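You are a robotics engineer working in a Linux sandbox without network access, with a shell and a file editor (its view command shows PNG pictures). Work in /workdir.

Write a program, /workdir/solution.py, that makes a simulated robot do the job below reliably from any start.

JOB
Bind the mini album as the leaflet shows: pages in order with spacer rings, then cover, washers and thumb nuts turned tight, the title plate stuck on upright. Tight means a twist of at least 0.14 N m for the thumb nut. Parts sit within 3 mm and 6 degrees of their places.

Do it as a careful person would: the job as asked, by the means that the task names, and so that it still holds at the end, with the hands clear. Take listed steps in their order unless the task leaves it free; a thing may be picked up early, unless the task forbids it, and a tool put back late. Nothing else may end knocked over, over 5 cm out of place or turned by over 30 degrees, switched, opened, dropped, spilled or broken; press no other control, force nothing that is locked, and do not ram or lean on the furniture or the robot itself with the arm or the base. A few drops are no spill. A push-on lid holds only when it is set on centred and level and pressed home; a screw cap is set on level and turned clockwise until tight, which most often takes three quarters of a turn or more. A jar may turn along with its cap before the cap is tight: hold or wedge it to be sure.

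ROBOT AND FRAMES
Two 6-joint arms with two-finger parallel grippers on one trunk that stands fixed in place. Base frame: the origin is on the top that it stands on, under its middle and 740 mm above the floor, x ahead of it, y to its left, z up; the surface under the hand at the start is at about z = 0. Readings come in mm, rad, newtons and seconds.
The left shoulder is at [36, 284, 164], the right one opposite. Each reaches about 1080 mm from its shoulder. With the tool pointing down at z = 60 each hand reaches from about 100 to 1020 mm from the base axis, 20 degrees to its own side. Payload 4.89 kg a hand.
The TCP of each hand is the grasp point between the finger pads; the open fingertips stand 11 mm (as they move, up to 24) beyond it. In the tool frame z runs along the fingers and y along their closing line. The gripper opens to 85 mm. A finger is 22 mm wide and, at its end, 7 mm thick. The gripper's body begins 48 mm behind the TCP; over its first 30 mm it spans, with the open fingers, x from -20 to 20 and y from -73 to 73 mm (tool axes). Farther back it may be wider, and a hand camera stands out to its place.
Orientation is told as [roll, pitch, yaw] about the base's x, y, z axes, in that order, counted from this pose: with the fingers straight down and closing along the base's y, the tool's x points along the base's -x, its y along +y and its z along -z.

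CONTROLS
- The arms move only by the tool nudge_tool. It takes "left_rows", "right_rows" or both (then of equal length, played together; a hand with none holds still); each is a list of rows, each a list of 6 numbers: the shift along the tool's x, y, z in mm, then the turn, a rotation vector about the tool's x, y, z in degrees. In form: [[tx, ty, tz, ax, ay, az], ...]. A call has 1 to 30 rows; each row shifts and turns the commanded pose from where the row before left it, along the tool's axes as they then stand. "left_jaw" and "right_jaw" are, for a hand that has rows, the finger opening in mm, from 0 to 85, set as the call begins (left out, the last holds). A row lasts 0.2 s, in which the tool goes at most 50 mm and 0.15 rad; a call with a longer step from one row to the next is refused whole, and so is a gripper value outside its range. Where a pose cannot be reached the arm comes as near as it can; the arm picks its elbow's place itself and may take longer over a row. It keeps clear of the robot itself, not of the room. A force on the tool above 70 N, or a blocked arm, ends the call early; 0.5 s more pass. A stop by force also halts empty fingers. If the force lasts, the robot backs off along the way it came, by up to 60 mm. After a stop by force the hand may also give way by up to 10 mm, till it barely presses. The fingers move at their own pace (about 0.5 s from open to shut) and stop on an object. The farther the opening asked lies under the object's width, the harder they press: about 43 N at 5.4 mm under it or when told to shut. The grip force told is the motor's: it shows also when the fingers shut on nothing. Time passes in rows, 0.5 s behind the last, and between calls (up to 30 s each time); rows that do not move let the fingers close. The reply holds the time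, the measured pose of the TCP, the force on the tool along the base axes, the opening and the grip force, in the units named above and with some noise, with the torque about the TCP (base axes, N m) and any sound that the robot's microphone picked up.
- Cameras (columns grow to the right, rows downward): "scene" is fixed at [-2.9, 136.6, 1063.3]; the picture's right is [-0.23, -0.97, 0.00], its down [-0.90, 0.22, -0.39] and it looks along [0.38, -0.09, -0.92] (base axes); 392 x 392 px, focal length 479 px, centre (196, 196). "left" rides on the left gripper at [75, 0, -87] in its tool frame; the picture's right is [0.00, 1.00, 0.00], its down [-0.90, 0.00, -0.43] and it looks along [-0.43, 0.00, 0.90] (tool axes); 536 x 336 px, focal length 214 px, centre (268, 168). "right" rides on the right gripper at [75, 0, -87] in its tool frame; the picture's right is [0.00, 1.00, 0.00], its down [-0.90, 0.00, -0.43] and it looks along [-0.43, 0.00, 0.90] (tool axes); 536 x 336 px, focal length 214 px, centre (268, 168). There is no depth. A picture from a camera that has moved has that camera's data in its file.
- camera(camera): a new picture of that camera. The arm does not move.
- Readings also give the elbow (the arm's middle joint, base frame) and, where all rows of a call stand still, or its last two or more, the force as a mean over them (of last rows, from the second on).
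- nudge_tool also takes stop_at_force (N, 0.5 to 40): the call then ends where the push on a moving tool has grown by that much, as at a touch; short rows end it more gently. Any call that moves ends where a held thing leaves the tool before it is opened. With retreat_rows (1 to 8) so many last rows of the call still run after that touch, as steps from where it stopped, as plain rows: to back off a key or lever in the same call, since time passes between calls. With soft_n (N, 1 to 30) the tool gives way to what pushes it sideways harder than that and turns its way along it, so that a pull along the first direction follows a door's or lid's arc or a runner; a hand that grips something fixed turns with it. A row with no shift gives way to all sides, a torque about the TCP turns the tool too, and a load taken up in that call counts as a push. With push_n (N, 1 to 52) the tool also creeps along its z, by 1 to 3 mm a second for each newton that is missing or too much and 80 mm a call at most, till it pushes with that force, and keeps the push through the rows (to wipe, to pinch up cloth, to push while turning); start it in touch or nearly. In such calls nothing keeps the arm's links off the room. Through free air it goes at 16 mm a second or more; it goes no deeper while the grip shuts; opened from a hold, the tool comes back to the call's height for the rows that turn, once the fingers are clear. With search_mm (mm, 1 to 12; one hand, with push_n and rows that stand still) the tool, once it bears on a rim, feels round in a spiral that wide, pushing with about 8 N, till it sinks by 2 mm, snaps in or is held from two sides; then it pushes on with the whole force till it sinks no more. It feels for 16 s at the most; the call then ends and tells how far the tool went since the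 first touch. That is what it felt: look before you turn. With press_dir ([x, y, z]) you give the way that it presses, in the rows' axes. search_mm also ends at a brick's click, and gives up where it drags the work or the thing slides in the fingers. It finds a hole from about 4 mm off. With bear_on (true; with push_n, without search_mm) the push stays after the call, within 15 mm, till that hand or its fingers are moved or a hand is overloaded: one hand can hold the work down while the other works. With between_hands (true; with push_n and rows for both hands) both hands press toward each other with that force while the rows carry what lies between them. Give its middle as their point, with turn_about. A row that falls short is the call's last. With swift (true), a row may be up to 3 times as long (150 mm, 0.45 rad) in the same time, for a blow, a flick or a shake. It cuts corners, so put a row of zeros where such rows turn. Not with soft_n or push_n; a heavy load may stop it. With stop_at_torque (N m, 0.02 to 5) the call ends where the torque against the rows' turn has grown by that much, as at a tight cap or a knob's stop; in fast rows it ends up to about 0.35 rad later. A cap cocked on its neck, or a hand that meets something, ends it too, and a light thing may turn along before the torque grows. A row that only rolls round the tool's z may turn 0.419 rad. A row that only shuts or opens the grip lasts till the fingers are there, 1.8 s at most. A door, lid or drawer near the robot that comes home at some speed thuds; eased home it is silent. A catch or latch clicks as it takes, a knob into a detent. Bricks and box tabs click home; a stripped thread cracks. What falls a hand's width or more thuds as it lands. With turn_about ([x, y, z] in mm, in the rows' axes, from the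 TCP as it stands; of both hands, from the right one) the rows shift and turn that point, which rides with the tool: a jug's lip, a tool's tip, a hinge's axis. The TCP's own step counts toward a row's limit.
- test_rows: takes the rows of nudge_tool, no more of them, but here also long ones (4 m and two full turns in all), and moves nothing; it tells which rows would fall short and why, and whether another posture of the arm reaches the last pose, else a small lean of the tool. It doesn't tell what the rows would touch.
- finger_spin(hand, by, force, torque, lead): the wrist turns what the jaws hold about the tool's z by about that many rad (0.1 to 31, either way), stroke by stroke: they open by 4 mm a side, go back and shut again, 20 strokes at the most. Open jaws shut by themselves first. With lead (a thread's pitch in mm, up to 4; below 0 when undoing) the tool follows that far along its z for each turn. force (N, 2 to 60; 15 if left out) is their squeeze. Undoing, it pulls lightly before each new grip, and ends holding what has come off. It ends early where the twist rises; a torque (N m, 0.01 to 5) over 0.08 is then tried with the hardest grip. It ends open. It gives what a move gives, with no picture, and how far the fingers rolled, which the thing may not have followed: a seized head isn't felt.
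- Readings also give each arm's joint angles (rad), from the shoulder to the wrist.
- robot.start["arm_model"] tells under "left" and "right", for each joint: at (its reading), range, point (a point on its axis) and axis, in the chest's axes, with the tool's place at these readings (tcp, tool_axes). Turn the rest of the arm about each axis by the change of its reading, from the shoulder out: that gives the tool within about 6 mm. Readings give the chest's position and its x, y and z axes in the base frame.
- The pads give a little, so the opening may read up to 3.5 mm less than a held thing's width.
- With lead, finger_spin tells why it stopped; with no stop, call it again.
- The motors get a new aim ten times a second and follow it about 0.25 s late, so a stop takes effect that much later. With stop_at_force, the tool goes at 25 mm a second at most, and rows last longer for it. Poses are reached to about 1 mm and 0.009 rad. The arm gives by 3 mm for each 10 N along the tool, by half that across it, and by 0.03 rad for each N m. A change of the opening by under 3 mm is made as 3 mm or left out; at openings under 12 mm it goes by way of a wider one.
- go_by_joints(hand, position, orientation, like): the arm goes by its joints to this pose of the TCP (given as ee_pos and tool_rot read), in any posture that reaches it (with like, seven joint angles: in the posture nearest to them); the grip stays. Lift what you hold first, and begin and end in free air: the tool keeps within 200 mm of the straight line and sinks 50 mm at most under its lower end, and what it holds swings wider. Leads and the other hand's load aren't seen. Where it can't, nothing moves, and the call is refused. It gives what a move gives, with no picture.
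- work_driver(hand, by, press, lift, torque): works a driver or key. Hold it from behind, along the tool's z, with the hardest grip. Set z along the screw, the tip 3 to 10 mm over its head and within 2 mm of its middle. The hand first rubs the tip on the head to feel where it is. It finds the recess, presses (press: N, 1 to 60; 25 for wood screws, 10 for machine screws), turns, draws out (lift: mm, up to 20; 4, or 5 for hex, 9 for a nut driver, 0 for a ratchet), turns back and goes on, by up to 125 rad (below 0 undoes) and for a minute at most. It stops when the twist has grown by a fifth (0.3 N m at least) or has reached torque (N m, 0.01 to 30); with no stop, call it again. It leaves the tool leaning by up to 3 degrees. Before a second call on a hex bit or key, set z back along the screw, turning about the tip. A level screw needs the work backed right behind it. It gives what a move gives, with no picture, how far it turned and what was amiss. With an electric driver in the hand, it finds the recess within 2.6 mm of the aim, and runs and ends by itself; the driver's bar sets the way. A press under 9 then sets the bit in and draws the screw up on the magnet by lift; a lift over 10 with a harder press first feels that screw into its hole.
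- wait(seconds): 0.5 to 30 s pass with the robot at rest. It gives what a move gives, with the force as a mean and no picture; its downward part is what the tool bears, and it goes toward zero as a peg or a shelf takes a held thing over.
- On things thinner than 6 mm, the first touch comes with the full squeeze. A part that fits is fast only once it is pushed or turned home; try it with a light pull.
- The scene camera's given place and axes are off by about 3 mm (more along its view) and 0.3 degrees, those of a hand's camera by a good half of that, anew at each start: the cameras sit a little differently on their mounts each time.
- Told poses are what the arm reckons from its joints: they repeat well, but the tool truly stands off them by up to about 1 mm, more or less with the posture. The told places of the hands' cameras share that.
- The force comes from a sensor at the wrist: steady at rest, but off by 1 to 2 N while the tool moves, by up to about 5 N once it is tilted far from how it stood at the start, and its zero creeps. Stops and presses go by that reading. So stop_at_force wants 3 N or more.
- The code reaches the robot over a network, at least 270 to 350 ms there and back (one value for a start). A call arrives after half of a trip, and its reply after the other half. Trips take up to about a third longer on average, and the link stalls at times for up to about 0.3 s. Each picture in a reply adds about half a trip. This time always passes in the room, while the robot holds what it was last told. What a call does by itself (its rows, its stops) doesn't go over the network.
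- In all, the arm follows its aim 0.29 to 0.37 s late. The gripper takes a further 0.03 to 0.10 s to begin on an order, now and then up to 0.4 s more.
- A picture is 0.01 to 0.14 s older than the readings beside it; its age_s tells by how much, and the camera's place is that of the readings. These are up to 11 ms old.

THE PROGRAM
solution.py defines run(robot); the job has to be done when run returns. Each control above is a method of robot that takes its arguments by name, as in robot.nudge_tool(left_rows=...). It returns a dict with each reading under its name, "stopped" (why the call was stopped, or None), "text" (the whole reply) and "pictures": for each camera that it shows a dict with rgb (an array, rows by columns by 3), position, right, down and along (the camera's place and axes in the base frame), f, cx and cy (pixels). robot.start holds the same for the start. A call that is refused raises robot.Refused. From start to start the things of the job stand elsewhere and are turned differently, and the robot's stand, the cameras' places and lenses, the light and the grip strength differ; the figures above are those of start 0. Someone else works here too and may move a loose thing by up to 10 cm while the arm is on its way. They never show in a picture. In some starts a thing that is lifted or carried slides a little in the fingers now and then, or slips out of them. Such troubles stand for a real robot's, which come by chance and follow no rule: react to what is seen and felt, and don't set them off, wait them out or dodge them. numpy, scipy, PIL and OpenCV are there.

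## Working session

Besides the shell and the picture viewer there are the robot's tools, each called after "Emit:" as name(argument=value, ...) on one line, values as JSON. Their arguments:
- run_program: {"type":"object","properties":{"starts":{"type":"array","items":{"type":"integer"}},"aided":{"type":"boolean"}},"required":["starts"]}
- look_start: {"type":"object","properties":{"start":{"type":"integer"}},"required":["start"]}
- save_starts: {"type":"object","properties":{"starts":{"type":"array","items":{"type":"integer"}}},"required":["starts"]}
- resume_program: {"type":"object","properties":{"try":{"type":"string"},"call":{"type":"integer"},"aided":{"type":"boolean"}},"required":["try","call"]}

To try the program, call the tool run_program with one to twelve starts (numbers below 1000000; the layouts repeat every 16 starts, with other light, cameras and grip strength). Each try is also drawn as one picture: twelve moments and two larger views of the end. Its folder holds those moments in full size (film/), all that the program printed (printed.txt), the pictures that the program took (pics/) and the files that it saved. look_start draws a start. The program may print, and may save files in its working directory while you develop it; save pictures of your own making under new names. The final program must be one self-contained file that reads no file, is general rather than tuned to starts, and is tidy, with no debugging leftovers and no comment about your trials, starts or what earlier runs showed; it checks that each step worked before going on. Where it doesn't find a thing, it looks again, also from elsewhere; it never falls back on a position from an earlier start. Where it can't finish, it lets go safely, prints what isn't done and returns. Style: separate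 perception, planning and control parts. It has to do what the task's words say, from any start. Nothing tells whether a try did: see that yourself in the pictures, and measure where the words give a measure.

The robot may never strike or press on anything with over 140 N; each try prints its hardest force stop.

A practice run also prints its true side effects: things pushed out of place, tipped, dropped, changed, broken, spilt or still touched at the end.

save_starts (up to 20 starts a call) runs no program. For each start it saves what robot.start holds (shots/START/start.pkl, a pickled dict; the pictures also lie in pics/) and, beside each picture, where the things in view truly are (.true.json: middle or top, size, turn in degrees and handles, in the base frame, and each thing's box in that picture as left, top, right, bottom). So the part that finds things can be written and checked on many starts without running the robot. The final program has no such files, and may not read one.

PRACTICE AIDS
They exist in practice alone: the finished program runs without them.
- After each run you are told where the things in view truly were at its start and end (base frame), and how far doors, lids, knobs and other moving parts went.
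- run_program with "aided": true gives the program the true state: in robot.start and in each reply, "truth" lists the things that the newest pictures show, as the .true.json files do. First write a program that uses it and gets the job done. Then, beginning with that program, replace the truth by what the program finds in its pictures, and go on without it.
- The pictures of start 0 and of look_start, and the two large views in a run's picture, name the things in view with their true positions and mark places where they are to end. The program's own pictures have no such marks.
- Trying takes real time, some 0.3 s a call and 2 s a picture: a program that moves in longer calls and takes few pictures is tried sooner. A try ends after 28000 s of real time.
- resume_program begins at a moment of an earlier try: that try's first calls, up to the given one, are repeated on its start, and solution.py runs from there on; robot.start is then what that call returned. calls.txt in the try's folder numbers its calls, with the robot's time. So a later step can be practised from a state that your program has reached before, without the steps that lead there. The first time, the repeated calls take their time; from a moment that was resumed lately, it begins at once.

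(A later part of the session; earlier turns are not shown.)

View /workdir/runs/090_start1104/film.png

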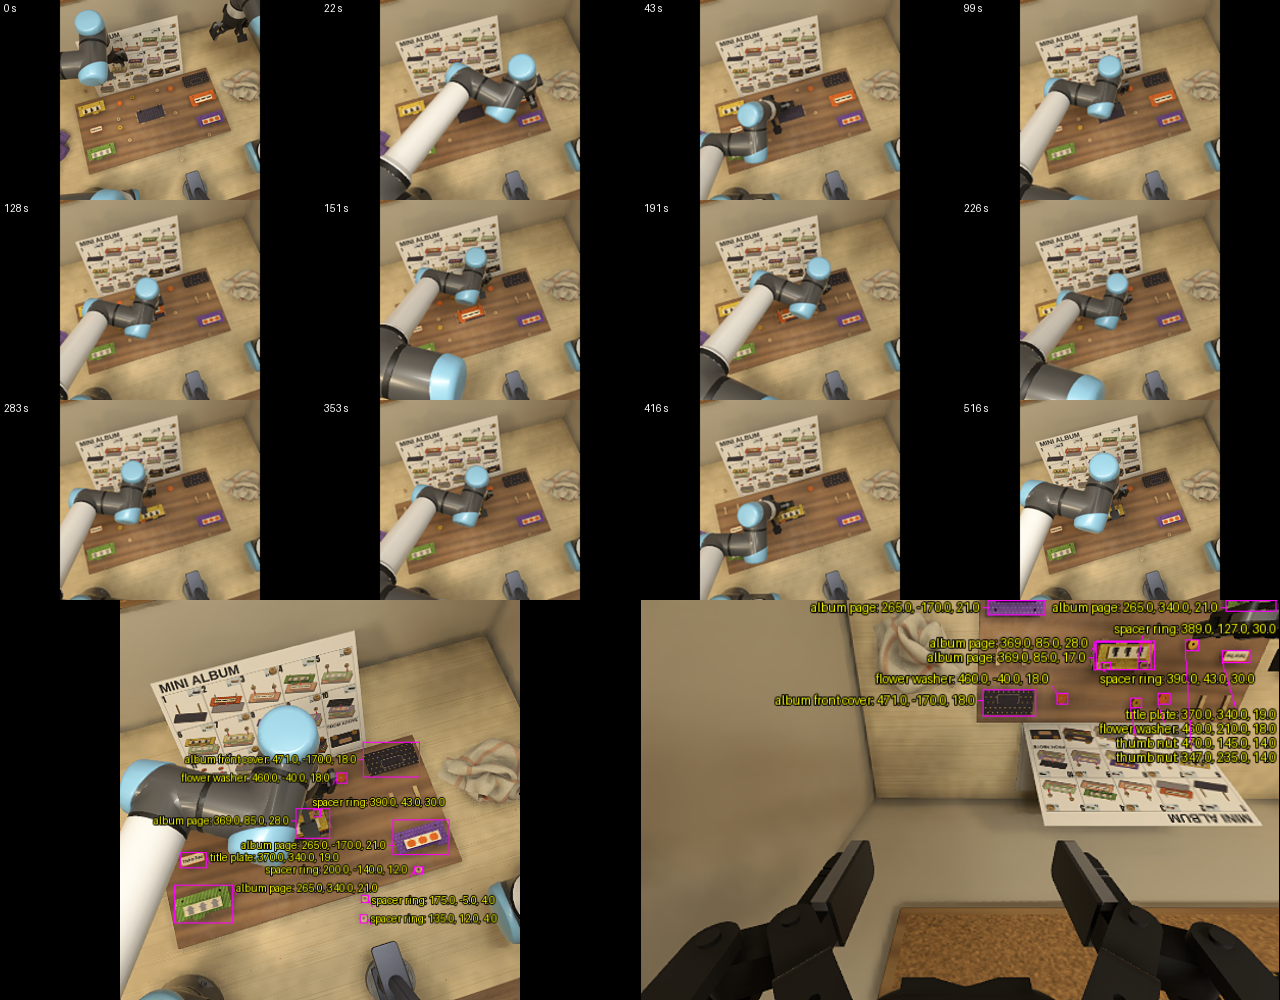

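```bash
cd /workdir && cat src/c_perception.py
```

```text
# ======================================================================================
# Perception: views and the camera's mount
# ======================================================================================

COLOURS = {"wood": (0.25, 0.40), "orange": (0.72, 0.94), "green": (-0.14, 0.85), "yellow": (0.21, 0.99),
           "purple": (0.44, -0.52), "dark": (0.18, 0.04), "cream": (0.11, 0.25)}     # log(R/G), log(G/B)


@dataclass
class Calibration:
    """How a hand camera's told pose relates to the arm's readings and to where it truly sits."""
    shift: np.ndarray = field(default_factory=lambda: np.zeros(3))
    mount: Pose = field(default_factory=Pose)
    done: bool = False


class View:
    """One picture of a hand camera, with the geometry to measure in it."""

    def __init__(self, picture, tcp, jaw, calibration):
        self.rgb = np.ascontiguousarray(picture["rgb"], np.uint8)
        self.tone = self.rgb.astype(np.float32)
        self.f = picture["f"]
        self.centre = np.array([picture["cx"], picture["cy"]]) - 0.5
        self.told = Pose(picture["position"], np.column_stack([picture[k] for k in ("right", "down", "along")]))
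        self.tcp, self.jaw, self.calibration = np.array(tcp, float), jaw, calibration

    @property
    def camera(self):
        return self.told @ self.calibration.mount + self.calibration.shift

    @property
    def tool(self):
        return self.told @ CAMERA_ON_TOOL.inv() + self.calibration.shift

    def project(self, points):
        local = self.camera.inv()(points)
        return self.centre + self.f * local[..., :2] / np.maximum(local[..., 2:], 1e-3)

    def rays(self, pixels):
        """Unit directions through pixels, in the camera's own axes."""
        return unit(np.column_stack([(pixels - self.centre) / self.f, np.ones(len(pixels))]))

    def free(self):
        """Mask of the pixels that the hand itself doesn't cover."""
        mask = np.full(self.rgb.shape[:2], 255, np.uint8)
        for side in (-1, 1):
            rims = [[(x, side * y, z) for x in (-half, half) for y in (inner, outer)]
                    for z, half, inner, outer in finger_sections(self.jaw)]
            for a, b in zip(rims, rims[1:]):
                corners = np.clip(self.project(self.tool(a + b)), -4000, 4000)
                cv2.fillConvexPoly(mask, cv2.convexHull(np.int32(corners.round())), 0)
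        mask[PALM_ROW:] = 0
        return cv2.erode(mask, np.ones((3, 3), np.uint8), borderValue=0)

    def shows(self, point):
        column, row = self.project(point).round().astype(int)
        return 0 <= row < self.free.shape[0] and 0 <= column < self.free.shape[1] and self.free[row, column] > 0

    def on_plane(self, pixels, z):
        """Where the rays through pixels meet a level plane."""
        camera = self.camera
        rays = self.rays(np.asarray(pixels, float)) @ camera.R.T
        return camera.p + rays * ((z - camera.p[2]) / np.minimum(rays[:, 2], -1e-3))[:, None]

    def colours(self):
        """Number of the nearest entry of COLOURS for each pixel."""
        red, green, blue = np.moveaxis(np.log(cv2.GaussianBlur(self.tone, None, 0.8) + 12), 2, 0)
        gaps = np.array([(red - green - a) ** 2 + (green - blue - b) ** 2 for a, b in COLOURS.values()])
        is_dim = green < np.median(green[self.free > 0]) - 0.1
        gaps[list(COLOURS).index("dark")] += ~is_dim
        gaps[list(COLOURS).index("cream")] += is_dim
        return gaps.argmin(0)

    def sample(self, image, pixels, how=cv2.INTER_LINEAR):
        return cv2.remap(image, np.float32(pixels), None, how)


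def match_views(views):
    """Feature matches between all pairs of views, as (view numbers, rays) for either end."""
    sift = cv2.SIFT_create(contrastThreshold=0.015, enable_precise_upscale=True)
    found = []
    for view in views:
        grey = cv2.cvtColor(view.rgb, cv2.COLOR_RGB2GRAY)
        grey = np.uint8(np.clip(grey * (120.0 / max(np.median(grey), 20)), 0, 255))
        keys, looks = sift.detectAndCompute(grey, cv2.erode(view.free, np.ones((11, 11), np.uint8)))
        found.append((view.rays(np.array([k.pt for k in keys]).reshape(-1, 2)), looks))
    matches = []
    for i, j in itertools.combinations(range(len(views)), 2):
        (rays_i, looks_i), (rays_j, looks_j) = found[i], found[j]
        if min(len(rays_i), len(rays_j)) > 5:
            matches += [(i, j, *rays_i[a.queryIdx], *rays_j[a.trainIdx])
                        for a, b in cv2.BFMatcher().knnMatch(looks_i, looks_j, k=2) if a.distance < 0.7 * b.distance]
    matches = np.array(matches).reshape(-1, 8)
    return (matches[:, 0].astype(int), matches[:, 2:5]), (matches[:, 1].astype(int), matches[:, 5:8])


def crossing(o1, d1, o2, d2):
    """For pairs of rays: their gap, the sine of their angle, and how far along each they pass one another."""
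    normal = np.cross(d1, d2)
    sine = np.linalg.norm(normal, axis=1) + 1e-9
    range1, range2 = [(np.cross(o2 - o1, d) * normal).sum(1) / sine ** 2 for d in (d2, d1)]
    return ((o2 - o1) * normal).sum(1) / sine, sine, range1, range2


def calibrate(views):
    """Find the camera's mount that makes matched rays meet; tells whether that worked."""
    ends = match_views(views)
    places, axes = np.array([v.told.p for v in views]), np.array([v.told.R for v in views])

    def misses(x, keep):
        (o1, d1), (o2, d2) = [(places[n[keep]] + axes[n[keep]] @ x[:3],
                               np.einsum("nij,nj->ni", axes[n[keep]], rays[keep] @ spin(x[3:]).T)) for n, rays in ends]
        gap, sine, range1, range2 = crossing(o1, d1, o2, d2)
        pixels = gap / (np.hypot(range1, range2) + 1) * views[0].f
        return pixels, sine, np.minimum(range1, range2), o1[:, 2] + d1[:, 2] * range1

    x = np.zeros(6)
    for limit in (5.0, 1.0):
        pixels, sine, distance, height = misses(x, slice(None))
        keep = (abs(pixels) < limit) & (sine > 0.15) & (distance > 80) & (height > -15) & (height < 280)
        if keep.sum() < 150:
            return False
        x = least_squares(lambda y: np.r_[misses(y, keep)[0], y[:3] / 12, y[3:] / 0.02], x,
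                          loss="cauchy", f_scale=limit / 5, x_scale=[1, 1, 1, 0.004, 0.004, 0.004]).x
    calibration = views[0].calibration
    calibration.shift = calibration.shift + np.mean([v.tcp - v.tool.p for v in views], axis=0)
    calibration.mount, calibration.done = Pose(x[:3], spin(x[3:])), True
    return True


# ======================================================================================
# Perception: fitting a part's edges to pictures
# ======================================================================================

FAINT_EDGE = 0.025      # relative change per pixel below which an edge counts as grain


@dataclass(eq=False)
class Sighting:
    """A part's measured pose, and the share of each edge group that the pictures bear out."""
    kind: Kind
    pose: Pose
    shares: dict = field(default_factory=dict)
    seen: float = 0.0           # how much of the part lay in view, summed over the pictures

    @property
    def middle(self):
        return self.pose((0, 0, self.kind.size[2] / 2))

    @property
    def is_level(self):
        return self.pose.tilt < 1

    @property
    def heights(self):
        """Heights of its lowest and its highest point."""
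        reach = abs(self.pose.R[2]) * self.kind.size / 2
        reach = reach[2] + (math.hypot(*reach[:2]) if self.kind.is_round else reach[:2].sum())
        return self.middle[2] - reach, self.middle[2] + reach

    def top_at(self, point):
        """Height of its upper face at a point over it."""
        x, y, _ = self.pose.inv()(point)
        tops = [c for middle, a, b, c in self.kind.boxes if abs(x - middle) < a / 2 + 2 and abs(y) < b / 2 + 2]
        return self.pose((x, y, max(tops)))[2] if tops else self.heights[1]

    @property
    def holes(self):
        """Where a page's or the cover's holes are."""
        return [self.pose((-self.kind.seat_x, y, self.kind.rise / 2)) for y in (-POST_Y, POST_Y) if self.kind in SHEETS]

    @property
    def rim(self):
        """Points along its outline."""
        edges = np.concatenate(self.kind.edges)
        return self.pose(edges["point"][np.isin(edges["group"], ("outline", "rim", "label"))][::3])

    def levelling(self, pivot, share=1.0):
        """The motion that turns it about a point till it lies level, or a share of the way."""
        R = spin(unit(np.cross(self.pose.R[:, 2], (0, 0, 1))) * math.radians(self.pose.tilt) * share)
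        return Pose(pivot - R @ pivot, R)

    @property
    def fallen(self):
        """How it lies after falling over on its back, if it leans that way."""
        if self.kind.is_round or self.pose.tilt > 90:
            return self
        return Sighting(self.kind, self.levelling(self.rim[self.rim[:, 2].argmin()]) @ self.pose)

    @property
    def score(self):
        return float(np.mean(list(self.shares.values()))) if self.shares else 0.0


def measure_edges(view, kind, pose, span, skip):
    """Search across each of a part's edge samples for the picture's edge.

    Returns for the samples in view: their groups, the offsets (px), the edge strengths and how
    each offset changes with a small shift and turn of the part in its own axes; then their share.
    """
    placed = view.camera.inv() @ pose
    edges = kind.edges_seen_from(placed.inv().p)
    local = placed(edges["point"])
    depth = np.maximum(local[:, 2:], 1.0)
    pixels = view.centre + view.f * local[:, :2] / depth
    slopes = view.f / depth[:, None] * (placed.R.T[None, :, :2]
                                        - placed.R[2][None, :, None] * (local / depth)[:, None, :2])
    along = unit(np.einsum("ni,nij->nj", edges["tangent"], slopes))
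    across = along[:, ::-1] * [1, -1]
    across *= np.sign(np.einsum("ni,nij,nj->n", edges["normal"], slopes, across))[:, None]

    steps = np.arange(-math.ceil(2 * span) - 2, math.ceil(2 * span) + 3) / 2
    line = pixels[:, None] + steps[:, None] * across[:, None]
    free = view.sample(view.free, line, cv2.INTER_NEAREST) > 0
    inside = free[:, abs(steps) <= 1.5].all(1) & (edges["group"] != skip)
    left, middle, right = (view.sample(view.tone, line + s * along[:, None], cv2.INTER_CUBIC) for s in (-0.8, 0, 0.8))
    profile = (left + middle + right) / 3
    fall = profile[:, :-2] - profile[:, 2:]
    change, sideways = np.linalg.norm(fall, axis=2), np.linalg.norm(left - right, axis=2)[:, 1:-1] / 1.6
    strength = change / (np.linalg.norm(profile.mean(1), axis=1)[:, None] + 30)
    strength *= (edges["contrast"][:, None] * fall.sum(2) >= 0) & free[:, 1:-1]

    before, here, after = strength[:, :-2], strength[:, 1:-1], strength[:, 2:]
    merit = here * (here >= before) * (here > after) / (1 + (steps[2:-2] / span) ** 2)
    pick = np.arange(len(edges)), merit.argmax(1)
    bend = np.maximum(2 * here[pick] - before[pick] - after[pick], 1e-6)
    offsets = steps[2:-2][pick[1]] + np.clip((after[pick] - before[pick]) / bend, -1, 1) / 4
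    is_edge = (merit[pick] > 0) & (sideways < 0.7 * change)[:, 1:-1][pick]
    pull = np.einsum("nij,nj->ni", slopes, across)
    jacobian = np.hstack([pull, np.cross(edges["point"], pull)])
    return edges["group"][inside], offsets[inside], (here[pick] * is_edge)[inside], jacobian[inside], [inside.mean()]


def fit(kind, guess, views, slack, spans=(4, 3, 2, 2), skip=""):
    """Refine a part's pose; slack says how far it may be off along and about its own axes."""
    stiffness = 1 / np.maximum(np.r_[slack[:3], np.radians(slack[3:])], 1e-5) ** 2
    pose = guess
    if not views:
        return Sighting(kind, guess)
    for span in (*spans, 2.5):
        groups, offsets, strengths, jacobian, in_view = map(
            np.concatenate, zip(*[measure_edges(view, kind, pose, span, skip) for view in views]))
        if len(groups) < 8:
            return Sighting(kind, guess)
        moved = guess.inv() @ pose
        moved = np.r_[moved.p, spin_vector(moved.R)]
        trust = np.clip(strengths / (3 * FAINT_EDGE), 0, 1) ** 2
        step = np.zeros(6)
        for scale in (span, span / 2, span / 3, span / 4):
            weights = trust / (1 + ((offsets - jacobian @ step) / scale) ** 2) ** 2
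            step = np.linalg.solve((jacobian.T * weights) @ jacobian + np.diag(stiffness),
                                   (jacobian.T * weights) @ offsets - stiffness * moved)
        pose = pose @ Pose(step[:3], spin(step[3:]))
    tolerance = 0.8 + kind.waviness * np.linalg.norm(jacobian[:, :3], axis=1)
    agrees = (abs(offsets - jacobian @ step) < tolerance) & (strengths > FAINT_EDGE)
    shares = {str(g): float(agrees[groups == g].mean()) for g in set(groups) if (groups == g).sum() >= 6}
    return Sighting(kind, pose, shares, in_view.sum())


# ======================================================================================
# Perception: finding things
# ======================================================================================

def is_coloured(view, names):
    return np.float32(np.isin(view.colours, [list(COLOURS).index(name) for name in names.split()]) & (view.free > 0))


def closed(mask, width):
    return cv2.morphologyEx(mask, cv2.MORPH_CLOSE, np.ones((width, width), np.uint8))


def blobs(view, mask, size, top, leeway):
    """Places and headings of the patches in a mask that have about a size at a height."""
    for contour in cv2.findContours(mask, cv2.RETR_LIST, cv2.CHAIN_APPROX_SIMPLE)[0]:
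        if cv2.contourArea(cv2.convexHull(contour)) < 30:
            continue
        (x, y), (a, b), angle = cv2.minAreaRect(np.float32(view.on_plane(contour[:, 0], top)[:, :2]))
        if abs(min(a, b) / size[0] - 0.97) < 0.33 + leeway and abs(max(a, b) / size[1] - 0.97) < 0.23 + leeway:
            yield np.array([x, y, top]), wrap(angle + (90 if a > b else 0), 180)


def starry(view):
    """Mask of what is dark and strewn with golden stars, which tell the cover from shadows."""
    red, dark = view.tone[..., 0], closed(np.uint8(is_coloured(view, "dark")), 9)
    stars = (red > 6 - 1.25 * closed(-red, 7)) & (red > view.tone[..., 2] + 8) & (cv2.erode(dark, None) > 0)
    return cv2.dilate(closed(np.uint8(stars), 15), None, iterations=2) & dark


def colour_blobs(view, kind, top, leeway=0.0):
    """Places and headings of patches of a kind's colour and size, or with the cover's stars or the plate's title."""
    mask = closed(np.uint8(is_coloured(view, kind.colour)), 3 if kind in (PLATE, NUT) else 1)
    found = [(place, yaw * (not kind.is_round)) for place, yaw in blobs(view, mask, kind.size, top, leeway)]
    if kind is COVER:
        found += blobs(view, starry(view), kind.size, top, leeway)
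    if kind is PLATE:
        red = view.tone[..., 0]
        strokes = (red < 0.88 * closed(red, 5)) & (cv2.erode(closed(mask, 5), np.ones((3, 3), np.uint8)) > 0)
        found += blobs(view, closed(np.uint8(strokes), 5), TITLE_SIZE, top, leeway)
< truncated lines 304-352 >
...iew, "wood yellow cream"), middle, half, z)
    around = [np.roll(light, (round(5.2 * math.sin(a)), round(5.2 * math.cos(a))), (0, 1))
              for a in np.arange(8) * np.pi / 4]
    return peaks((np.min(around, axis=0) - light) * (cv2.blur(face, (13, 13)) > 0.7), 0.09, view, middle, half, z)


def best_views(views, point, count=5):
    """The views that show a point from nearest by."""
    return sorted((v for v in views if v.shows(point)), key=lambda v: np.linalg.norm(v.camera.p - point))[:count]


def find_board(views):
    """The board's pose, found from the back cover that is fixed on it; None if it isn't seen."""
    guesses = [flat(p - (0, 0, BACK.size[2]), yaw) @ BACK_ON_BOARD.inv()
               for view in views for p, yaw in colour_blobs(view, BACK, BOARD.size[2] + BACK.size[2])]
    fits = [fit(BOARD, guess, views, (10, 10, 0, 0, 0, 3), spans=(9, 6, 4, 2)) for guess in guesses]
    best = max(fits, key=lambda s: s.score * min(s.seen, 0.4), default=None)
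    return best.pose if best and best.score > 0.6 and best.seen > 0.25 else None


def refine_board(board, views):
    """The board's heading from its long edges, and its place from the crisper outline of the back cover."""
    board = fit(BOARD, board, views, (10, 10, 0, 0, 0, 3)).pose
    back = fit(BACK, board @ BACK_ON_BOARD, best_views(views, board.p, 8), (3, 3, 0, 0, 0, 0))
    return back.pose @ BACK_ON_BOARD.inv()


def surface_height(board, point):
    """Height of the board or of the table under a point."""
    x, y, _ = board.inv()(point)
    return board.p[2] + BOARD.size[2] * (abs(x) < BOARD.size[0] / 2 and abs(y) < BOARD.size[1] / 2)


def behind_leaflet(board, view, point):
    """Whether the leaflet, with its drawings of the parts, is what a view shows at a point."""
    eye, far = board.inv()([view.camera.p, point])
    ahead = [(p[0] - LEAFLET_FOOT) * LEAFLET_HEIGHT - p[2] * LEAFLET_RUN for p in (eye, far)]
    if ahead[0] >= 0 or ahead[1] <= 0:
        return False
    return abs((eye + (far - eye) * ahead[0] / (ahead[0] - ahead[1]))[1]) < LEAFLET_HALF_WIDTH + 3


def plate_bands(plate, views):
    """Mean light along a plate's length in bands that lie 0.5 mm apart, from 16 mm below its middle to 16 above."""
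    grid = np.stack(np.meshgrid(np.arange(-16, 16.1, 0.5), np.arange(-21, 21.1, 0.5), [PLATE.size[2]],
                                indexing="ij"), -1)
    return sum(view.sample(view.tone, view.project(plate(grid[:, :, 0]))).mean((1, 2)) for view in views)


def is_upright(plate, views):
    """Whether the title reads upright in the plate's frame: its tall letters leave the top band lighter."""
    light = plate_bands(plate, views)
    return light[35:40].mean() > light[25:30].mean()


def fills_frame(plate, views):
    """Whether a light label lies in the frame on the dark cover, whose edges alone look much the same."""
    light = plate_bands(plate, views)
    return light[18:47].mean() > 1.4 * light[:4].mean()


def turned_upright(part, views):
    """A part's sighting with a plate's ends told apart by its title."""
    if part.kind is PLATE and not is_upright(part.pose, views):
        part.pose = part.pose @ flat((0, 0, 0), 180)
    return part


def headings(kind, yaw):
    """The headings to try for a part whose long edges run along a direction."""
    return [yaw] if kind.is_round or kind is PLATE else [yaw, yaw + 180]


def best_of(sightings):
    return max(sightings, key=operator.attrgetter("score"))


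def fit_flat_part(kind, yaw, place, floor, views):
    """Best fit of a part that lies on the floor or on a pedestal, either way round, or else leans there."""
    slack = (6, 6, 4, 0, 0, 0 if kind.is_round else 8)
    level = best_of(fit(kind, flat((*place[:2], floor + lift), heading), views, slack, spans=(6, 4, 3, 2))
                    for lift in (PEDESTAL, 0) for heading in headings(kind, yaw))
    if 0.5 < level.score < 0.85 and len(views) > 1:
        leaning = fit_stray(kind, leaning_poses(kind, yaw, level.middle), views)
        if leaning.score > max(level.score + 0.08, 0.75):
            return leaning
    return turned_upright(level, views)


def turned_over(kind, pose):
    return pose @ Pose((0, 0, kind.size[2]), turn("x", 180))


def fit_lying_disc(place, floor, views):
    """Best fit of a ring or a nut that lies on one of its faces with its hole at a place."""
    pose = flat((*place[:2], floor))
    return best_of(fit(kind, guess, views, (3, 3, 3, 0, 0, 0))
                   for kind, guess in ((RING, pose), (NUT, pose), (NUT, turned_over(NUT, pose))))


def attitudes(kind, yaw):
    """The ways to try that a part may lean."""
    if not kind.is_round:
        return [turn("z", heading) @ turn("x", along) @ turn("y", across)
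                for heading in headings(kind, yaw) for along in range(-45, 46, 15) for across in range(-80, 81, 20)]
    tilts = {RING: (45, 90), NUT: (45, 90, 135, 180), WASHER: (18, 45)}[kind]
    return [np.eye(3)] + [turn("z", toward) @ turn("y", tilt) @ turn("z", -toward)
                          for tilt in tilts for toward in range(0, 360, 40 if tilt == 90 else 60)]


def leaning_poses(kind, yaw, place):
    """The poses to try for a part whose middle, or a ring's hole, is near a place."""
    return [Pose(place, R) @ Pose((0, 0, -{RING: 8, NUT: 7, PLATE: 6}.get(kind, 3))) for R in attitudes(kind, yaw)]


def fit_stray(kind, guesses, views):
    """Best fit of a part that may lean any way."""
    swivel, spans = (0, (5, 3)) if kind.is_round else (8, (9, 6, 4))
    fits = [fit(kind, guess, views, (5, 5, 5, 25, 25, swivel), spans) for guess in guesses]
    best = best_of(fit(kind, s.pose, views, (3, 3, 3, 15, 15, swivel))
                   for s in sorted(fits, key=lambda s: -s.score)[:4])
    if kind.tilt(best.pose) < (10 if kind.is_round else 2.5):
        level = flat(best.middle - (0, 0, kind.size[2] / 2), best.pose.yaw)
        best = fit(kind, level, views, (3, 3, 3, 0, 0, swivel))
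    elif kind.tilt(best.pose) < best.pose.tilt:
        best.pose = turned_over(kind, best.pose)
    return turned_upright(best, views)


def fit_face_down(kind, holes, views):
    """Best fit of a page or cover that shows its back, with its two holes at some places."""
    middle, fits = np.mean(holes, axis=0), []
    for along in (unit(holes[0] - holes[1]), unit(holes[1] - holes[0])):
        outward = unit(np.cross(along, (0, 0, 1)))
        upright = np.column_stack([outward, along, np.cross(outward, along)])
        fits += [fit(kind, Pose(middle, upright @ turn("y", tilt)) @ Pose((kind.seat_x, 0, 0)), views,
                     (4, 4, 4, 4, 20, 4), (7, 5, 3)) for tilt in range(105, 256, 25)]
    return fit(kind, best_of(fits).pose, views, (3, 3, 3, 5, 10, 4))


def shows_back(sheet, views):
    """Whether a sheet has the colour of bare card all over, and not that of a face with its photo."""
    spots = sheet.pose([(x, y, 0) for x in (-15, -5, 5, 12) for y in range(-50, 51, 10)])
    return np.mean([is_coloured(view, "wood")[tuple(view.project(spot).round().astype(int)[::-1])]
                    for view in views for spot in spots if view.shows(spot)]) > 0.6


def fit_again(part, views, spans=(4, 3, 2, 2)):
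    """A part's pose measured anew near where it was seen; two views also tell which way up a lying nut is."""
    kind, lean = part.kind, 10 * (1 < part.pose.tilt < 179)
    guesses = [part.pose] + [turned_over(kind, part.pose)] * (kind is NUT and not lean and len(views) > 1)
    return best_of(fit(kind, guess, views, (4, 4, 1 + lean / 5, lean, lean, 4 * (not kind.is_round)), spans)
                   for guess in guesses)


def fit_in_hand(kind, hold, view):
    """Where a held part sits in the tool's frame, given about where it should."""
    part = fit(kind, view.tool @ hold, [view], (2, 2, 0, 0, 0, 0 if kind.is_round else 0.5), spans=(5, 3, 2, 2))
    part.pose = view.tool.inv() @ part.pose
    return part


def covers(sighting, point, margin=2.0):
    """Whether a point lies over a part's footprint."""
    x, y, _ = flat(sighting.middle, sighting.pose.yaw).inv()(point)
    size = sighting.kind.size
    if sighting.kind.is_round:
        return math.hypot(x, y) < size[0] / 2 + margin
    return abs(x) < size[0] / 2 + margin and abs(y) < size[1] / 2 + margin


def is_sure(sighting, least=0.6):
    return sighting.score > least and sighting.seen > 0.6 and min(sighting.shares.values()) > least - 0.2


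def clusters(points, reach=5.0):
    """Middles and sizes of the groups that points form, the largest first."""
    groups = []
    for near in sorted(np.linalg.norm(points[:, None] - points, axis=2) < reach, key=lambda row: -row.sum()):
        middle = points[near].mean(0)
        if all(np.linalg.norm(middle - other) > reach for other, _ in groups):
            groups.append((middle, near.sum()))
    return groups


class Search:
    """A search for loose parts in some views of a square around a point, apart from the known things."""

    def __init__(self, views, board, middle, half, known):
        self.views, self.board, self.middle, self.half = views, board, middle, half
        self.known, self.found = list(known), []
        self.top = board.p[2] + BOARD.size[2]

    def witnesses(self, point, count=5):
        return best_views([v for v in self.views if not behind_leaflet(self.board, v, point)], point, count)

    def is_new(self, point, may_lie_on_top=False):
        return max(abs(point[:2] - self.middle[:2])) < self.half and not any(
            covers(s, point) and not (may_lie_on_top and point[2] > s.top_at(point) + 0.5)
            for s in self.known + self.found)

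    def accept(self, sightings, least, may_lie_on_top=False):
        for sighting in sorted(sightings, key=lambda s: -s.score):
            if is_sure(sighting, least) and self.is_new(sighting.middle, may_lie_on_top):
                self.found.append(sighting)

    def fits(self, fit_part, places):
        return [fit_part(p, surface_height(self.board, p), self.witnesses(p))
                for p in places if self.is_new(p) and self.witnesses(p)]

    def marks(self, kind, z, leeway=0.0):
        """Eyes, spots on a level plane and headings of what looks like a kind's colour, or a ring's hole."""
        for view in self.views:
            spots = (colour_blobs(view, kind, z, leeway) if kind.colour else
                     [(spot, 0.0) for spot in dark_holes(view, self.middle, self.half + 20, z)])
            yield from ((view.camera.p, spot, yaw) for spot, yaw in spots
                        if not behind_leaflet(self.board, view, spot - (0, 0, z)))

    def find_flat_parts(self, kind):
        for _, spot, yaw in self.marks(kind, self.top + PEDESTAL / 2 + kind.rise):
            self.accept(self.fits(functools.partial(fit_flat_part, kind, yaw), [spot]), 0.55)

    def find_lying_discs(self):
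        holes = [eye + (spot - eye) * (surface_height(self.board, spot) + 9 - eye[2]) / (spot - eye)[2]
                 for eye, spot, _ in self.marks(RING, self.top + 5) if self.is_new(spot)]
        places = [place for place, votes in clusters(np.reshape(holes, (-1, 3)))[:80]
                  if len(self.witnesses(place)) <= 3 * votes]
        self.accept(self.fits(fit_lying_disc, places), 0.6)

    def is_explained(self, eye, spot):
        """Whether a line of sight meets the middle or a hole of a known part."""
        marks = np.array([mark for s in self.known + self.found for mark in (s.pose((0, 0, s.kind.size[2])), *s.holes)])
        return np.linalg.norm(np.cross(marks - eye, unit(spot - eye)), axis=1).min() < 4.5

    def stray_marks(self, *kinds):
        return [mark for kind in kinds for mark in self.marks(kind, self.top + 10, leeway=0.35)
                if not self.is_explained(*mark[:2])]

    def meeting_points(self, marks, reach):
        """New places where the rays to marks meet, the likeliest first."""
        eyes, spots = np.reshape([mark[:2] for mark in marks], (-1, 2, 3)).transpose(1, 0, 2)
        rays, (i, j) = unit(spots - eyes), np.triu_indices(len(marks), 1)
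        gap, sine, along, _ = crossing(eyes[i], rays[i], eyes[j], rays[j])
        points = eyes[i] + rays[i] * along[:, None]
        points = points[(abs(gap) < 0.4 * reach) & (sine > 0.15) & (points[:, 2] > 0) & (points[:, 2] < STUD_TOP + 25)]
        groups = sorted(clusters(points, reach), key=lambda group: group[0][2] / 8 - group[1])
        return [p for p, _ in groups if self.is_new(p, True) and len(self.witnesses(p)) > 1]

    def find_strays(self, kind):
        """Parts that lean, stand on their rim or lie on other things."""
        marks = self.stray_marks(NUT, RING) if kind is NUT else self.stray_marks(kind)
        places = self.meeting_points(marks, 5.0)[:40] if kind.is_round else self.meeting_points(marks, 12.0)[:8]
        fits = [fit_stray(kind, leaning_poses(kind, min(marks, key=lambda m: apart(m[1], p))[2], p), self.witnesses(p))
                for p in places]
        self.accept([s for s in fits if s.heights[0] > surface_height(self.board, s.middle) - 6],
                    0.78 if kind is PLATE else 0.6, True)

    def find_by_corners(self, kind):
        """Sheets that show their faces, however steeply they lean."""
        poses = [pose for pose in corner_poses(kind, self.views)
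                 if self.is_new(pose.p + (0, 0, 8), True) and self.witnesses(pose.p)][:5]
        if poses:
            guesses = [pose @ flat((0, 0, 0), yaw) for pose in poses for yaw in (0, 180)]
            guesses += leaning_poses(kind, poses[0].yaw, poses[0].p + (0, 0, 4))
            facing = sorted(self.witnesses(poses[0].p, 9),
                            key=lambda v: unit(poses[0].p - v.camera.p) @ poses[0].R[:, 2])
            self.accept([fit_stray(kind, guesses, facing[:4])], 0.65, True)

    def find_face_down(self, kind):
        """Sheets that show their backs, by their pairs of holes."""
        holes = self.meeting_points(self.stray_marks(RING), 5.0)[:40]
        pairs = [(a, b) for n, b in enumerate(holes) for a in holes[:n] if abs(np.linalg.norm(a - b) - 2 * POST_Y) < 4]
        for pair in pairs[:12]:
            views = self.witnesses(np.mean(pair, axis=0))
            sheet = fit_face_down(kind, pair, views)
            if is_sure(sheet, 0.8) and shows_back(sheet, views):
                self.accept([sheet], 0.8, True)

    def run(self, kinds, strays):
        """The parts of some kinds that lie as they were laid out, or else the strays."""
        for kind in kinds:
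            if strays and kind in SHEETS:
                for find in (self.find_by_corners, self.find_face_down, self.find_strays):
                    if not any(s.kind is kind for s in self.found):
                        find(kind)
            elif strays:
                self.find_strays(kind)
            elif not isinstance(kind, Cylinder):
                self.find_flat_parts(kind)
        if not strays and (RING in kinds or NUT in kinds):
            self.find_lying_discs()
        return self.found
```

```bash
cd /workdir && sed -n 300,356p src/c_perception.py; cat src/b_kit.py
```

```text
    if kind is PLATE:
        red = view.tone[..., 0]
        strokes = (red < 0.88 * closed(red, 5)) & (cv2.erode(closed(mask, 5), np.ones((3, 3), np.uint8)) > 0)
        found += blobs(view, closed(np.uint8(strokes), 5), TITLE_SIZE, top, leeway)
    return found


def quadrangles(view, kind):
    """The eye, and the rays to the corners in turn, for each large patch that looks like a sheet's face."""
    mask = starry(view) if kind is COVER else closed(np.uint8(is_coloured(view, kind.colour)), 3)
    without_posts = cv2.morphologyEx(mask, cv2.MORPH_OPEN, np.ones((5, 5), np.uint8))
    hulls = [cv2.convexHull(contour) for patches in (mask, without_posts)
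             for contour in cv2.findContours(patches, cv2.RETR_EXTERNAL, cv2.CHAIN_APPROX_SIMPLE)[0]]
    return [(view.camera.p, view.rays(cv2.approxPolyN(hull, 4).reshape(4, 2)) @ view.camera.R.T)
            for hull in hulls if len(hull) > 4 and cv2.contourArea(hull) > 500]


def corner_poses(kind, views):
    """Poses of a sheet, leaning any way, at which its corners as seen in two views meet; the best first."""
    quads, ranked = [quad for view in views for quad in quadrangles(view, kind)], []
    for ((eye1, rays1), (eye2, rays2)), i, j in itertools.product(itertools.combinations(quads, 2), range(2), range(4)):
        rays1, rays2 = np.roll(rays1, i, 0), np.roll(rays2, j, 0)
        gap, sine, along, _ = crossing(eye1, rays1, eye2, rays2)
        corners = eye1 + rays1 * along[:, None]
        sides = np.roll(corners, -1, 0) - corners
        error = np.r_[gap, np.linalg.norm(sides, axis=1) - np.tile(kind.size[:2], 2)]
        if sine.min() > 0.15 and along.min() > 0 and abs(error).max() < 18:
            y, z = unit(sides[1] - sides[3]), unit(np.cross(sides[0] - sides[2], sides[1] - sides[3]))
            z *= np.sign(z @ (eye1 - corners[0]))
            ranked.append((error @ error, Pose(corners.mean(0) - 2 * z, np.column_stack([np.cross(y, z), y, z]))))
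    return [pose for _, pose in sorted(ranked, key=first)]


def plan_view(view, image, middle, half, z, how=cv2.INTER_LINEAR):
    """An image of a view, redrawn as a level square seen from above: x by columns, y by rows, 1 mm each."""
    camera = view.camera.inv()
    lens = np.array([[view.f, 0, view.centre[0]], [0, view.f, view.centre[1]], [0, 0, 1]])
    warp = lens @ np.column_stack([camera.R[:, 0], camera.R[:, 1], camera((middle[0] - half, middle[1] - half, z))])
    return cv2.warpPerspective(image, warp, (2 * half, 2 * half), flags=how | cv2.WARP_INVERSE_MAP)


def peaks(response, floor, view, middle, half, z):
    """Places of a plan's local maxima that the view doesn't see at too flat an angle."""
    rows, columns = np.nonzero((response > floor) & (response == cv2.dilate(response, np.ones((11, 11), np.uint8))))
    points = np.column_stack([middle[0] - half + columns, middle[1] - half + rows, np.full(len(rows), z)])
    return points[np.linalg.norm((points - view.camera.p)[:, :2], axis=1) < 1.6 * (view.camera.p[2] - z)]


def dark_holes(view, middle, half, z):
    """Places where a small dark spot lies in a wood or brass coloured face."""
    light = np.log(np.maximum(plan_view(view, view.tone[..., :2].mean(2), middle, half, z, cv2.INTER_CUBIC), 0) + 12)
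    light = cv2.GaussianBlur(light, None, 0.9)
    face = plan_view(view, is_coloured(view, "wood yellow cream"), middle, half, z)
    around = [np.roll(light, (round(5.2 * math.sin(a)), round(5.2 * math.cos(a))), (0, 1))
              for a in np.arange(8) * np.pi / 4]
    return peaks((np.min(around, axis=0) - light) * (cv2.blur(face, (13, 13)) > 0.7), 0.09, view, middle, half, z)



# ======================================================================================
# The kit: shapes of the parts, and the order that the leaflet shows
# ======================================================================================

BRIGHT, DARK, EITHER = 1, -1, 0     # how the inside of an edge compares with its outside
EDGE = np.dtype([("point", float, 3), ("normal", float, 3), ("tangent", float, 3),
                 ("contrast", float), ("wall", float), ("group", "U8")])


def level_edges(group, points, normals, z, contrast, wall=0):
    """Samples of level edges, with outward normals and the height of the wall below them."""
    return np.array([((x, y, z), (nx, ny, 0), (-ny, nx, 0), contrast, wall, group)
                     for (x, y), (nx, ny) in zip(points, normals)], EDGE)


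def circle(group, radius, z, contrast, count, middle=(0, 0)):
    angles = (np.arange(count) + 0.5) * 2 * np.pi / count
    normals = np.column_stack([np.cos(angles), np.sin(angles)])
    return level_edges(group, np.add(middle, radius * normals), normals, z, contrast)


def rectangle(group, x0, x1, half_y, z, contrast, wall=0, corner=4, pitch=2.0, near_side=True):
    xs = np.linspace(x0 + corner, x1 - corner, int((x1 - x0) / pitch))
    ys = np.linspace(corner - half_y, half_y - corner, int(half_y / pitch))
    samples = [((x, s * half_y), (0, s)) for x in xs for s in (-1, 1)] + [((x1, y), (1, 0)) for y in ys]
    if near_side:
        samples += [((x0, y), (-1, 0)) for y in ys]
    return level_edges(group, *zip(*samples), z, contrast, wall)


@dataclass(eq=False)
class Kind:
    """A kind of part: how it looks, how it is taken and where it sits in the album."""
    name: str
    size: tuple                 # extent along x, along y, height
    edges: list
    colour: str = ""
    count: int = 1
    is_round: bool = False
    waviness: float = 0.0       # how far its edges may seem to stray from the samples
    grip_x: float = 0.0         # where the fingers take it, and how wide it is there
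    grip_width: float = 0.0
    grip_tips: float = 0.0      # height of the fingertips over its underside
    squeezes: tuple = (20,)     # how far under its width the jaw is set, stage by stage till the grip is firm
    firm_grip: float = 16.0
    dodge: float = 0.0          # how far the fingers can lean away from a wall beside it and still bear on it
    seat_x: float = 0.0         # its origin's distance ahead of the posts when it is bound
    rise: float = 0.0           # how much it adds to the stack
    boxes: tuple = ()           # its bulk where that isn't its full size: (x of the middle, extent along x, y, z)
    collar: float = 0.0         # height of a narrower foot

    def tilt(self, pose):
        """How far it is from lying the right way up; a disc without a collar may lie on either face."""
        return min(pose.tilt, 180 - pose.tilt) if self.is_round and not self.collar else pose.tilt

    def edges_seen_from(self, eye):
        """Edge samples for an eye given in the part's frame."""
        edges = np.concatenate(self.edges)
        edges["point"][:, 2] -= edges["wall"] * (((eye - edges["point"]) * edges["normal"]).sum(1) > 0)
        return edges


class Cylinder(Kind):
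    """A ring or a nut, which may lie on either face, lean, or stand on its rim."""

    def edges_seen_from(self, eye):
        edges, height = np.concatenate(self.edges), self.size[2]
        toward = unit(eye - (0, 0, height / 2))
        rim = edges[edges["group"] == "rim"]
        if abs(toward[2]) < 0.3:
            edges = rim[abs(rim["normal"] @ toward) > 0.5]
        if abs(toward[2]) < 0.8:
            foot = rim[rim["normal"] @ toward > 0.3]
            foot["point"][:, 2] = self.collar
            side = unit(np.cross((0, 0, 1), toward))
            flanks = np.array([(s * side * self.size[0] / 2 + (0, 0, z), s * side, (0, 0, 1), EITHER, 0, "rim")
                               for s in (-1, 1) for z in np.linspace(self.collar, height, 6)[1:-1]], EDGE)
            edges = np.concatenate([edges, foot[::2], flanks])
        if toward[2] < 0:
            edges["point"][:, 2] = height + self.collar * (edges["group"] == "rim") - edges["point"][:, 2]
        return edges


class Sheet(Kind):
    """A page or the cover, whose plain back shows just its outline and its holes."""

    def edges_seen_from(self, eye):
        if eye[2] > 0:
            return super().edges_seen_from(eye)
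        edges = np.concatenate(self.edges)
        outline = edges[edges["group"] == "outline"]
        outline["point"][:, 2], outline["contrast"] = 0, EITHER
        return np.concatenate([outline, *(circle("hole", HOLE_RADIUS, 0, DARK, 12, (-self.seat_x, y))
                                          for y in (-POST_Y, POST_Y))])


POST_Y = 42.0
HOLE_RADIUS = 2.65


def page(colour):
    edges = [rectangle("photo", -17.0, 5.0, 41.6, 11, BRIGHT, corner=2),
             rectangle("outline", -22, 27.1, 60, 3, EITHER, wall=3, pitch=2.5, near_side=False),
             *(circle("hole", HOLE_RADIUS, 3, DARK, 12, (19, y)) for y in (-POST_Y, POST_Y))]
    return Sheet(colour + " page", (56, 120, 11), edges, colour, boxes=((0, 56, 120, 3), (-6, 24, 86, 11)),
                 grip_x=-6.0, grip_width=24, grip_tips=4.8, seat_x=-19.0, rise=2.9)


def disc(shape, name, width, height, rim, **more):
    edges = [circle("rim", rim, height, EITHER, 32), circle("hole", HOLE_RADIUS, height, DARK, 12)]
    return shape(name, (width, width, height), edges, is_round=True, grip_width=width, rise=height, **more)


PAGES = [page(colour) for colour in ("orange", "green", "yellow", "purple")]
RING = disc(Cylinder, "spacer ring", 16, 8, 8.05, count=8, grip_tips=2.0, dodge=9)
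NUT = disc(Cylinder, "thumb nut", 20, 12, 10.25, count=2, grip_tips=3.0, dodge=12, colour="yellow orange", collar=3.0)
WASHER = disc(Kind, "washer", 24, 3, 11.8, count=2, grip_tips=-2.0, colour="orange", waviness=0.7)
FRAME_X = -8.5
COVER = Sheet("cover", (57, 124, 3.5),
              [rectangle("outline", -28.5, 28.5, 62, 3.5, DARK, wall=3.5, pitch=2.5),
               *(rectangle("frame", FRAME_X - 10.2 - d, FRAME_X + 10.2 + d, 26.1 + d, 3.5, contrast)
                 for d, contrast in ((0.8, BRIGHT), (-0.8, DARK)))],
              "dark", waviness=0.4, grip_width=57, grip_tips=-3, squeezes=(4, 7, 10), seat_x=-19.5, rise=3.5)
PLATE = Kind("title plate", (22, 54, 6), [rectangle("label", -9.6, 9.6, 25.5, 6, BRIGHT, pitch=1.5)],
             "cream", waviness=0.3, grip_width=22, grip_tips=1.5, squeezes=(0.8, 1.0, 1.2, 1.4), firm_grip=0.9,
             dodge=10, seat_x=COVER.seat_x + FRAME_X, rise=6)
TITLE_SIZE = (9, 42)
BACK = Kind("back cover", (57, 124, 3.7), [rectangle("outline", -28.5, 28.5, 62, 3.7, DARK, wall=2, pitch=1.5)],
            "dark", seat_x=-19.5, rise=3.7)
BOARD = Kind("board", (330, 660, 8), [rectangle("outline", -165, 165, 330, 8, DARK, wall=6, corner=15, pitch=8)])
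SHEETS = PAGES + [COVER]
LOOSE_KINDS = SHEETS + [PLATE, WASHER, NUT, RING]

BACK_ON_BOARD = Pose((15.5, 0, 8))
JIG_STOPS = [(32, 46, 3, 8), (12.3, 65, 8, 3)]      # around the back cover, in mirrored fours: middle and half size
PEDESTAL = 8.0                      # height of the blocks that the flat parts are laid out on
LEAFLET_FOOT, LEAFLET_HALF_WIDTH = 165.0, 210.0     # in the board's frame
LEAFLET_RUN, LEAFLET_HEIGHT = 138.0, 265.0
WALL_X, WALL_Y = 375.0, -645.0      # the pinboard on the back wall, and the side wall
SHAFT_TOP, STUD_TOP = 63.0, 72.0    # heights over the table of a post's shoulder and of its threaded end
THREAD_START = 67.2                 # height at which a nut that is set on comes to rest in the thread


@dataclass(eq=False)
class Step:
    """A part, and its seat in the album's frame, whose origin is on the table midway between the posts."""
    kind: Kind
    seat: Pose

    def __str__(self):
        side = {1: " on the left post", -1: " on the right post", 0: ""}[int(np.sign(self.seat.p[1]))]
        return f"{self.kind.name}{side} at {self.seat.p[2]:.0f} mm"


def leaflet_steps():
    """The back cover, which is there already, and all that goes on it, in the leaflet's order."""
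    steps, level = [], BOARD.size[2]
    for kind in (BACK, *(layer for sheet in PAGES for layer in (sheet, RING)), COVER, WASHER, NUT):
        steps += [Step(kind, Pose((kind.seat_x, y, level))) for y in ((POST_Y, -POST_Y) if kind.is_round else (0,))]
        level += kind.rise
    return steps + [Step(PLATE, Pose((PLATE.seat_x, 0, level - NUT.rise - WASHER.rise)))]
```

```bash
cd /workdir && cat dev/crop2.py; cat dev/hooks.py | head -80; ls dev; ls runs | wc -l; ls runs/*/views.pkl | wc -l
```

```text
# usage: crop2.py RUN x y z half n n n ...  -> bigger crops
exec(open('/workdir/dev/lib.py').read())
V=load(sys.argv[1]);p=np.array(list(map(float,sys.argv[2:5])));half=float(sys.argv[5]);ims=[]
for n in map(int,sys.argv[6:]):
    v=V[n]
    c=v.project(p);s=half*v.f/np.linalg.norm(v.camera.p-p);k=200/s
    im=cv2.warpAffine(v.rgb[...,::-1],np.array([[k,0,200-k*c[0]],[0,k,200-k*c[1]]]),(400,400),flags=cv2.INTER_CUBIC)
    im=np.uint8(255*(im/255.)**0.7)
    cv2.putText(im,f"{n} d{np.linalg.norm(v.camera.p-p):.0f}",(2,12),0,0.4,(255,255,255),1);ims.append(im)
mont(ims[:8],4,'/workdir/view/show.png',1.0)


# ---- development hooks ----
import pickle as _pk, builtins as _bi, traceback as _tb, time as _time
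np.set_printoptions(suppress=True, linewidth=250, precision=2)
_f = open('log.txt', 'w'); _D = []; _J = {}
def LOG(*a): _bi.print(f"[{_J.get('t',0):6.1f}]", *a, file=_f, flush=True)
def print(*a):
    LOG('>>', *a)
    if not str(a[0]).startswith('bound'): _bi.print(*a)
def _extra(o): return [l[:110] for l in o['text'].split('\n') if not l.startswith(('head pan', 'time_s', 'left', 'right', 'chest', 'hardest', 'stops so'))]
def _state(a): return f"{a.side[0]} p{a.pose.p} aim{a.aim.p} yaw {a.pose.yaw:.1f} F{a.reading('ft_force')} Tz {a.reading('torque')[2]} w {a.opening} g {a.reading('grip_force')}"
def _wrap(owner, name, after):
    old = getattr(owner, name) if owner else globals()[name]
    def new(*a, **k):
        r = old(*a, **k); after(r, *a, **k); return r
    setattr(owner, name, new) if owner else globals().__setitem__(name, new)
def _look(self):
    o = self.robot.camera(camera=self.side); p = o['pictures'][self.side]
    v = View(p, self.pose.p, self.opening, self.calibration); v.truth = o.get('truth', []); v.n = len(_D)
    c = self.calibration
    _D.append(dict(side=self.side, pic=p, truth=v.truth, jaw=self.opening, tool=(self.pose.p, self.pose.R), t=_J.get('t'), cal=(c.shift, c.mount.p, c.mount.R), tag=_tb.extract_stack()[-2].name))
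    if c.done and np.abs(v.tcp - v.tool.p).max() > 0.8: LOG('shift', v.n, v.tcp - v.tool.p)
    return v
Arm.look = _look
def _played(r, a, rows, jaw=None, **k):
    _J['t'] = a.reply['time_s']; e = [l for l in _extra(a.reply) if 'as much' not in l]
    if e: LOG('   text', _state(a), e)
_wrap(Arm, 'play', _played)
_wrap(Arm, 'lower', lambda r, a, z, **k: r and LOG(f'   touch to {z:.1f}', _state(a)))
_wrap(Arm, 'push', lambda r, a, rows, f: LOG(f'   push {f}', _state(a)))
_wrap(Arm, 'bear_down', lambda r, a, d: LOG(f'   bear {r}', _state(a)))
_wrap(Arm, 'spin', lambda r, a, p, h: LOG('   spin', r))
_wrap(Arm, 'weigh', lambda r, a: LOG('   weigh', r))
_wrap(None, 'take', lambda r, a, g: LOG('   took', g.part.kind.name, f'shift {g.shift}', _state(a), 'want', g.pose.p))
_wrap(None, 'calibrate', lambda r, V: LOG('calibrate', r, len(V), V[0].calibration.shift, V[0].calibration.mount.p, np.degrees(spin_vector(V[0].calibration.mount.R))))
def _true(V, p):
    T = [t for v in V[-1:] for t in v.truth if np.linalg.norm(np.array(t['centre']) - p) < 9]
    return [(t['name'][-4:], t['centre'], t['yaw'], t['tilt']) for t in T]
def _s(s): return f"{s.kind.name} {s.middle} yaw {s.pose.yaw:.1f} tilt {s.pose.tilt:.0f} { {k: round(v, 2) for k, v in sorted(s.shares.items())} } seen {s.seen:.1f}"
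_wrap(None, 'fit_again', lambda r, p, V, *a: LOG(f'   again #{V[-1].n}', _s(r), 'moved', r.middle - p.middle, _true(V, r.middle)))
def _inhand(r, k, h, v):
    _D[v.n]['hold'] = (k.name, h.p, h.R)
    LOG(f'   inhand #{v.n}', k.name, r.pose.p - h.p, f'{np.degrees(spin_vector(h.R.T @ r.pose.R))[2]:.2f}', {k: round(v, 2) for k, v in r.shares.items()}, f'{r.seen:.2f}', (v.tool @ r.pose)((0, 0, k.size[2] / 2)), _true([v], (v.tool @ h).p))
_wrap(None, 'fit_in_hand', _inhand)
_fit = fit
def fit(kind, guess, views, slack, spans=(4, 3, 2, 2), skip=""):
    r = _fit(kind, guess, views, slack, spans, skip)
    if skip:
        LOG(f'   seated #{views[-1].n}', _s(r), 'off', r.pose.p - guess.p, _true(views, r.middle))
        _D[views[-1].n].setdefault('seated', []).append((kind.name, guess.p, guess.R))
    return r
_wrap(Job, 'take_stock', lambda r, j, *a: LOG('stock', [(p.kind.name[-4:], *map(int, p.middle), round(p.score, 2), int(p.pose.tilt)) for p in j.layout.loose], 'missing', [k.name for k in j.missing_kinds()]))
_wrap(None, 'twist', lambda r, a, p, t: LOG('   twist', t, r, f'turned {30 - a.aim.yaw:.0f}'))
_run = run
def run(robot):
    try: _run(robot)
    except Exception:
        LOG(_tb.format_exc()); raise
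    finally:
        for d in _D: d['pic'] = dict(d['pic'], rgb=cv2.imencode('.png', np.uint8(d['pic']['rgb']))[1])
        _pk.dump(_D, open('views.pkl', 'wb')); LOG('end, cpu', _time.process_time())


class _Proxy:
    """Counts and logs the calls."""
    def __init__(self, robot): self._r = robot; self.n = _J.get('call0', 0); self.f = open('full.txt', 'w')
    def __getattr__(self, name):
        x = getattr(self._r, name)
        if name in ('start', 'Refused'): return x
        def call(**k):
            self.n += 1
            try: o = x(**k)
            except Exception as e:
                LOG('refused', name, str(e)[:200]); raise
            s = k.get('hand') or ('left' if 'left_rows' in k else 'right' if 'right_rows' in k else None)
            if name == 'test_rows':
                if 'every row is in reach' not in o['text']: _bi.print(self.n, 'test', s, o['text'][:200].replace('\n', ' '), file=self.f)
            elif s:
                _bi.print(self.n, o['time_s'], name[:6], s[0], len(k.get(s + '_rows', [])), {a: b for a, b in k.items() if 'rows' not in a and a != 'hand'}, o[s + '_ee_pos'], o[s + '_tool_rot'], o[s + '_ft_force'], o[s + '_gripper_width'], o[s + '_grip_force'], [l[:70] for l in _extra(o)], file=self.f, flush=True)
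avg.pkl
ba.py
base.py
cal.pkl
cases
collect.py
crop.py
crop2.py
data.py
drop.py
ed.py
ev_survey.py
exp1.py
exp2.py
exp3.py
fixl.py
fixold.py
fwin.sh
gap.py
hooks.py
last.sh
lg.sh
lib.py
lib2.py
mis.sh
mkcases.py
mkresume.py
mont.py
near.py
p1.py
p2.py
p3.py
resume.py
rs.sh
show.py
sm.sh
small.py
sol_086.py
stack.py
stat.py
stress.py
sum.sh
t1.py
t10.py
t11.py
t12.py
t13.py
t14.py
t15.py
t16.py
t17.py
t18.py
t19.py
t2.py
t20.py
t21.py
t22.py
t23.py
t24.py
t25.py
t26.py
t27.py
t28.py
t29.py
t3.py
t30.py
t31.py
t32.py
t33.py
t34.py
t35.py
t4.py
t5.py
t6.py
t7.py
t8.py
t9.py
upset.py
win.sh
x.py
x1.py
x2.py
x3.py
x_tilt.py
239
186
```

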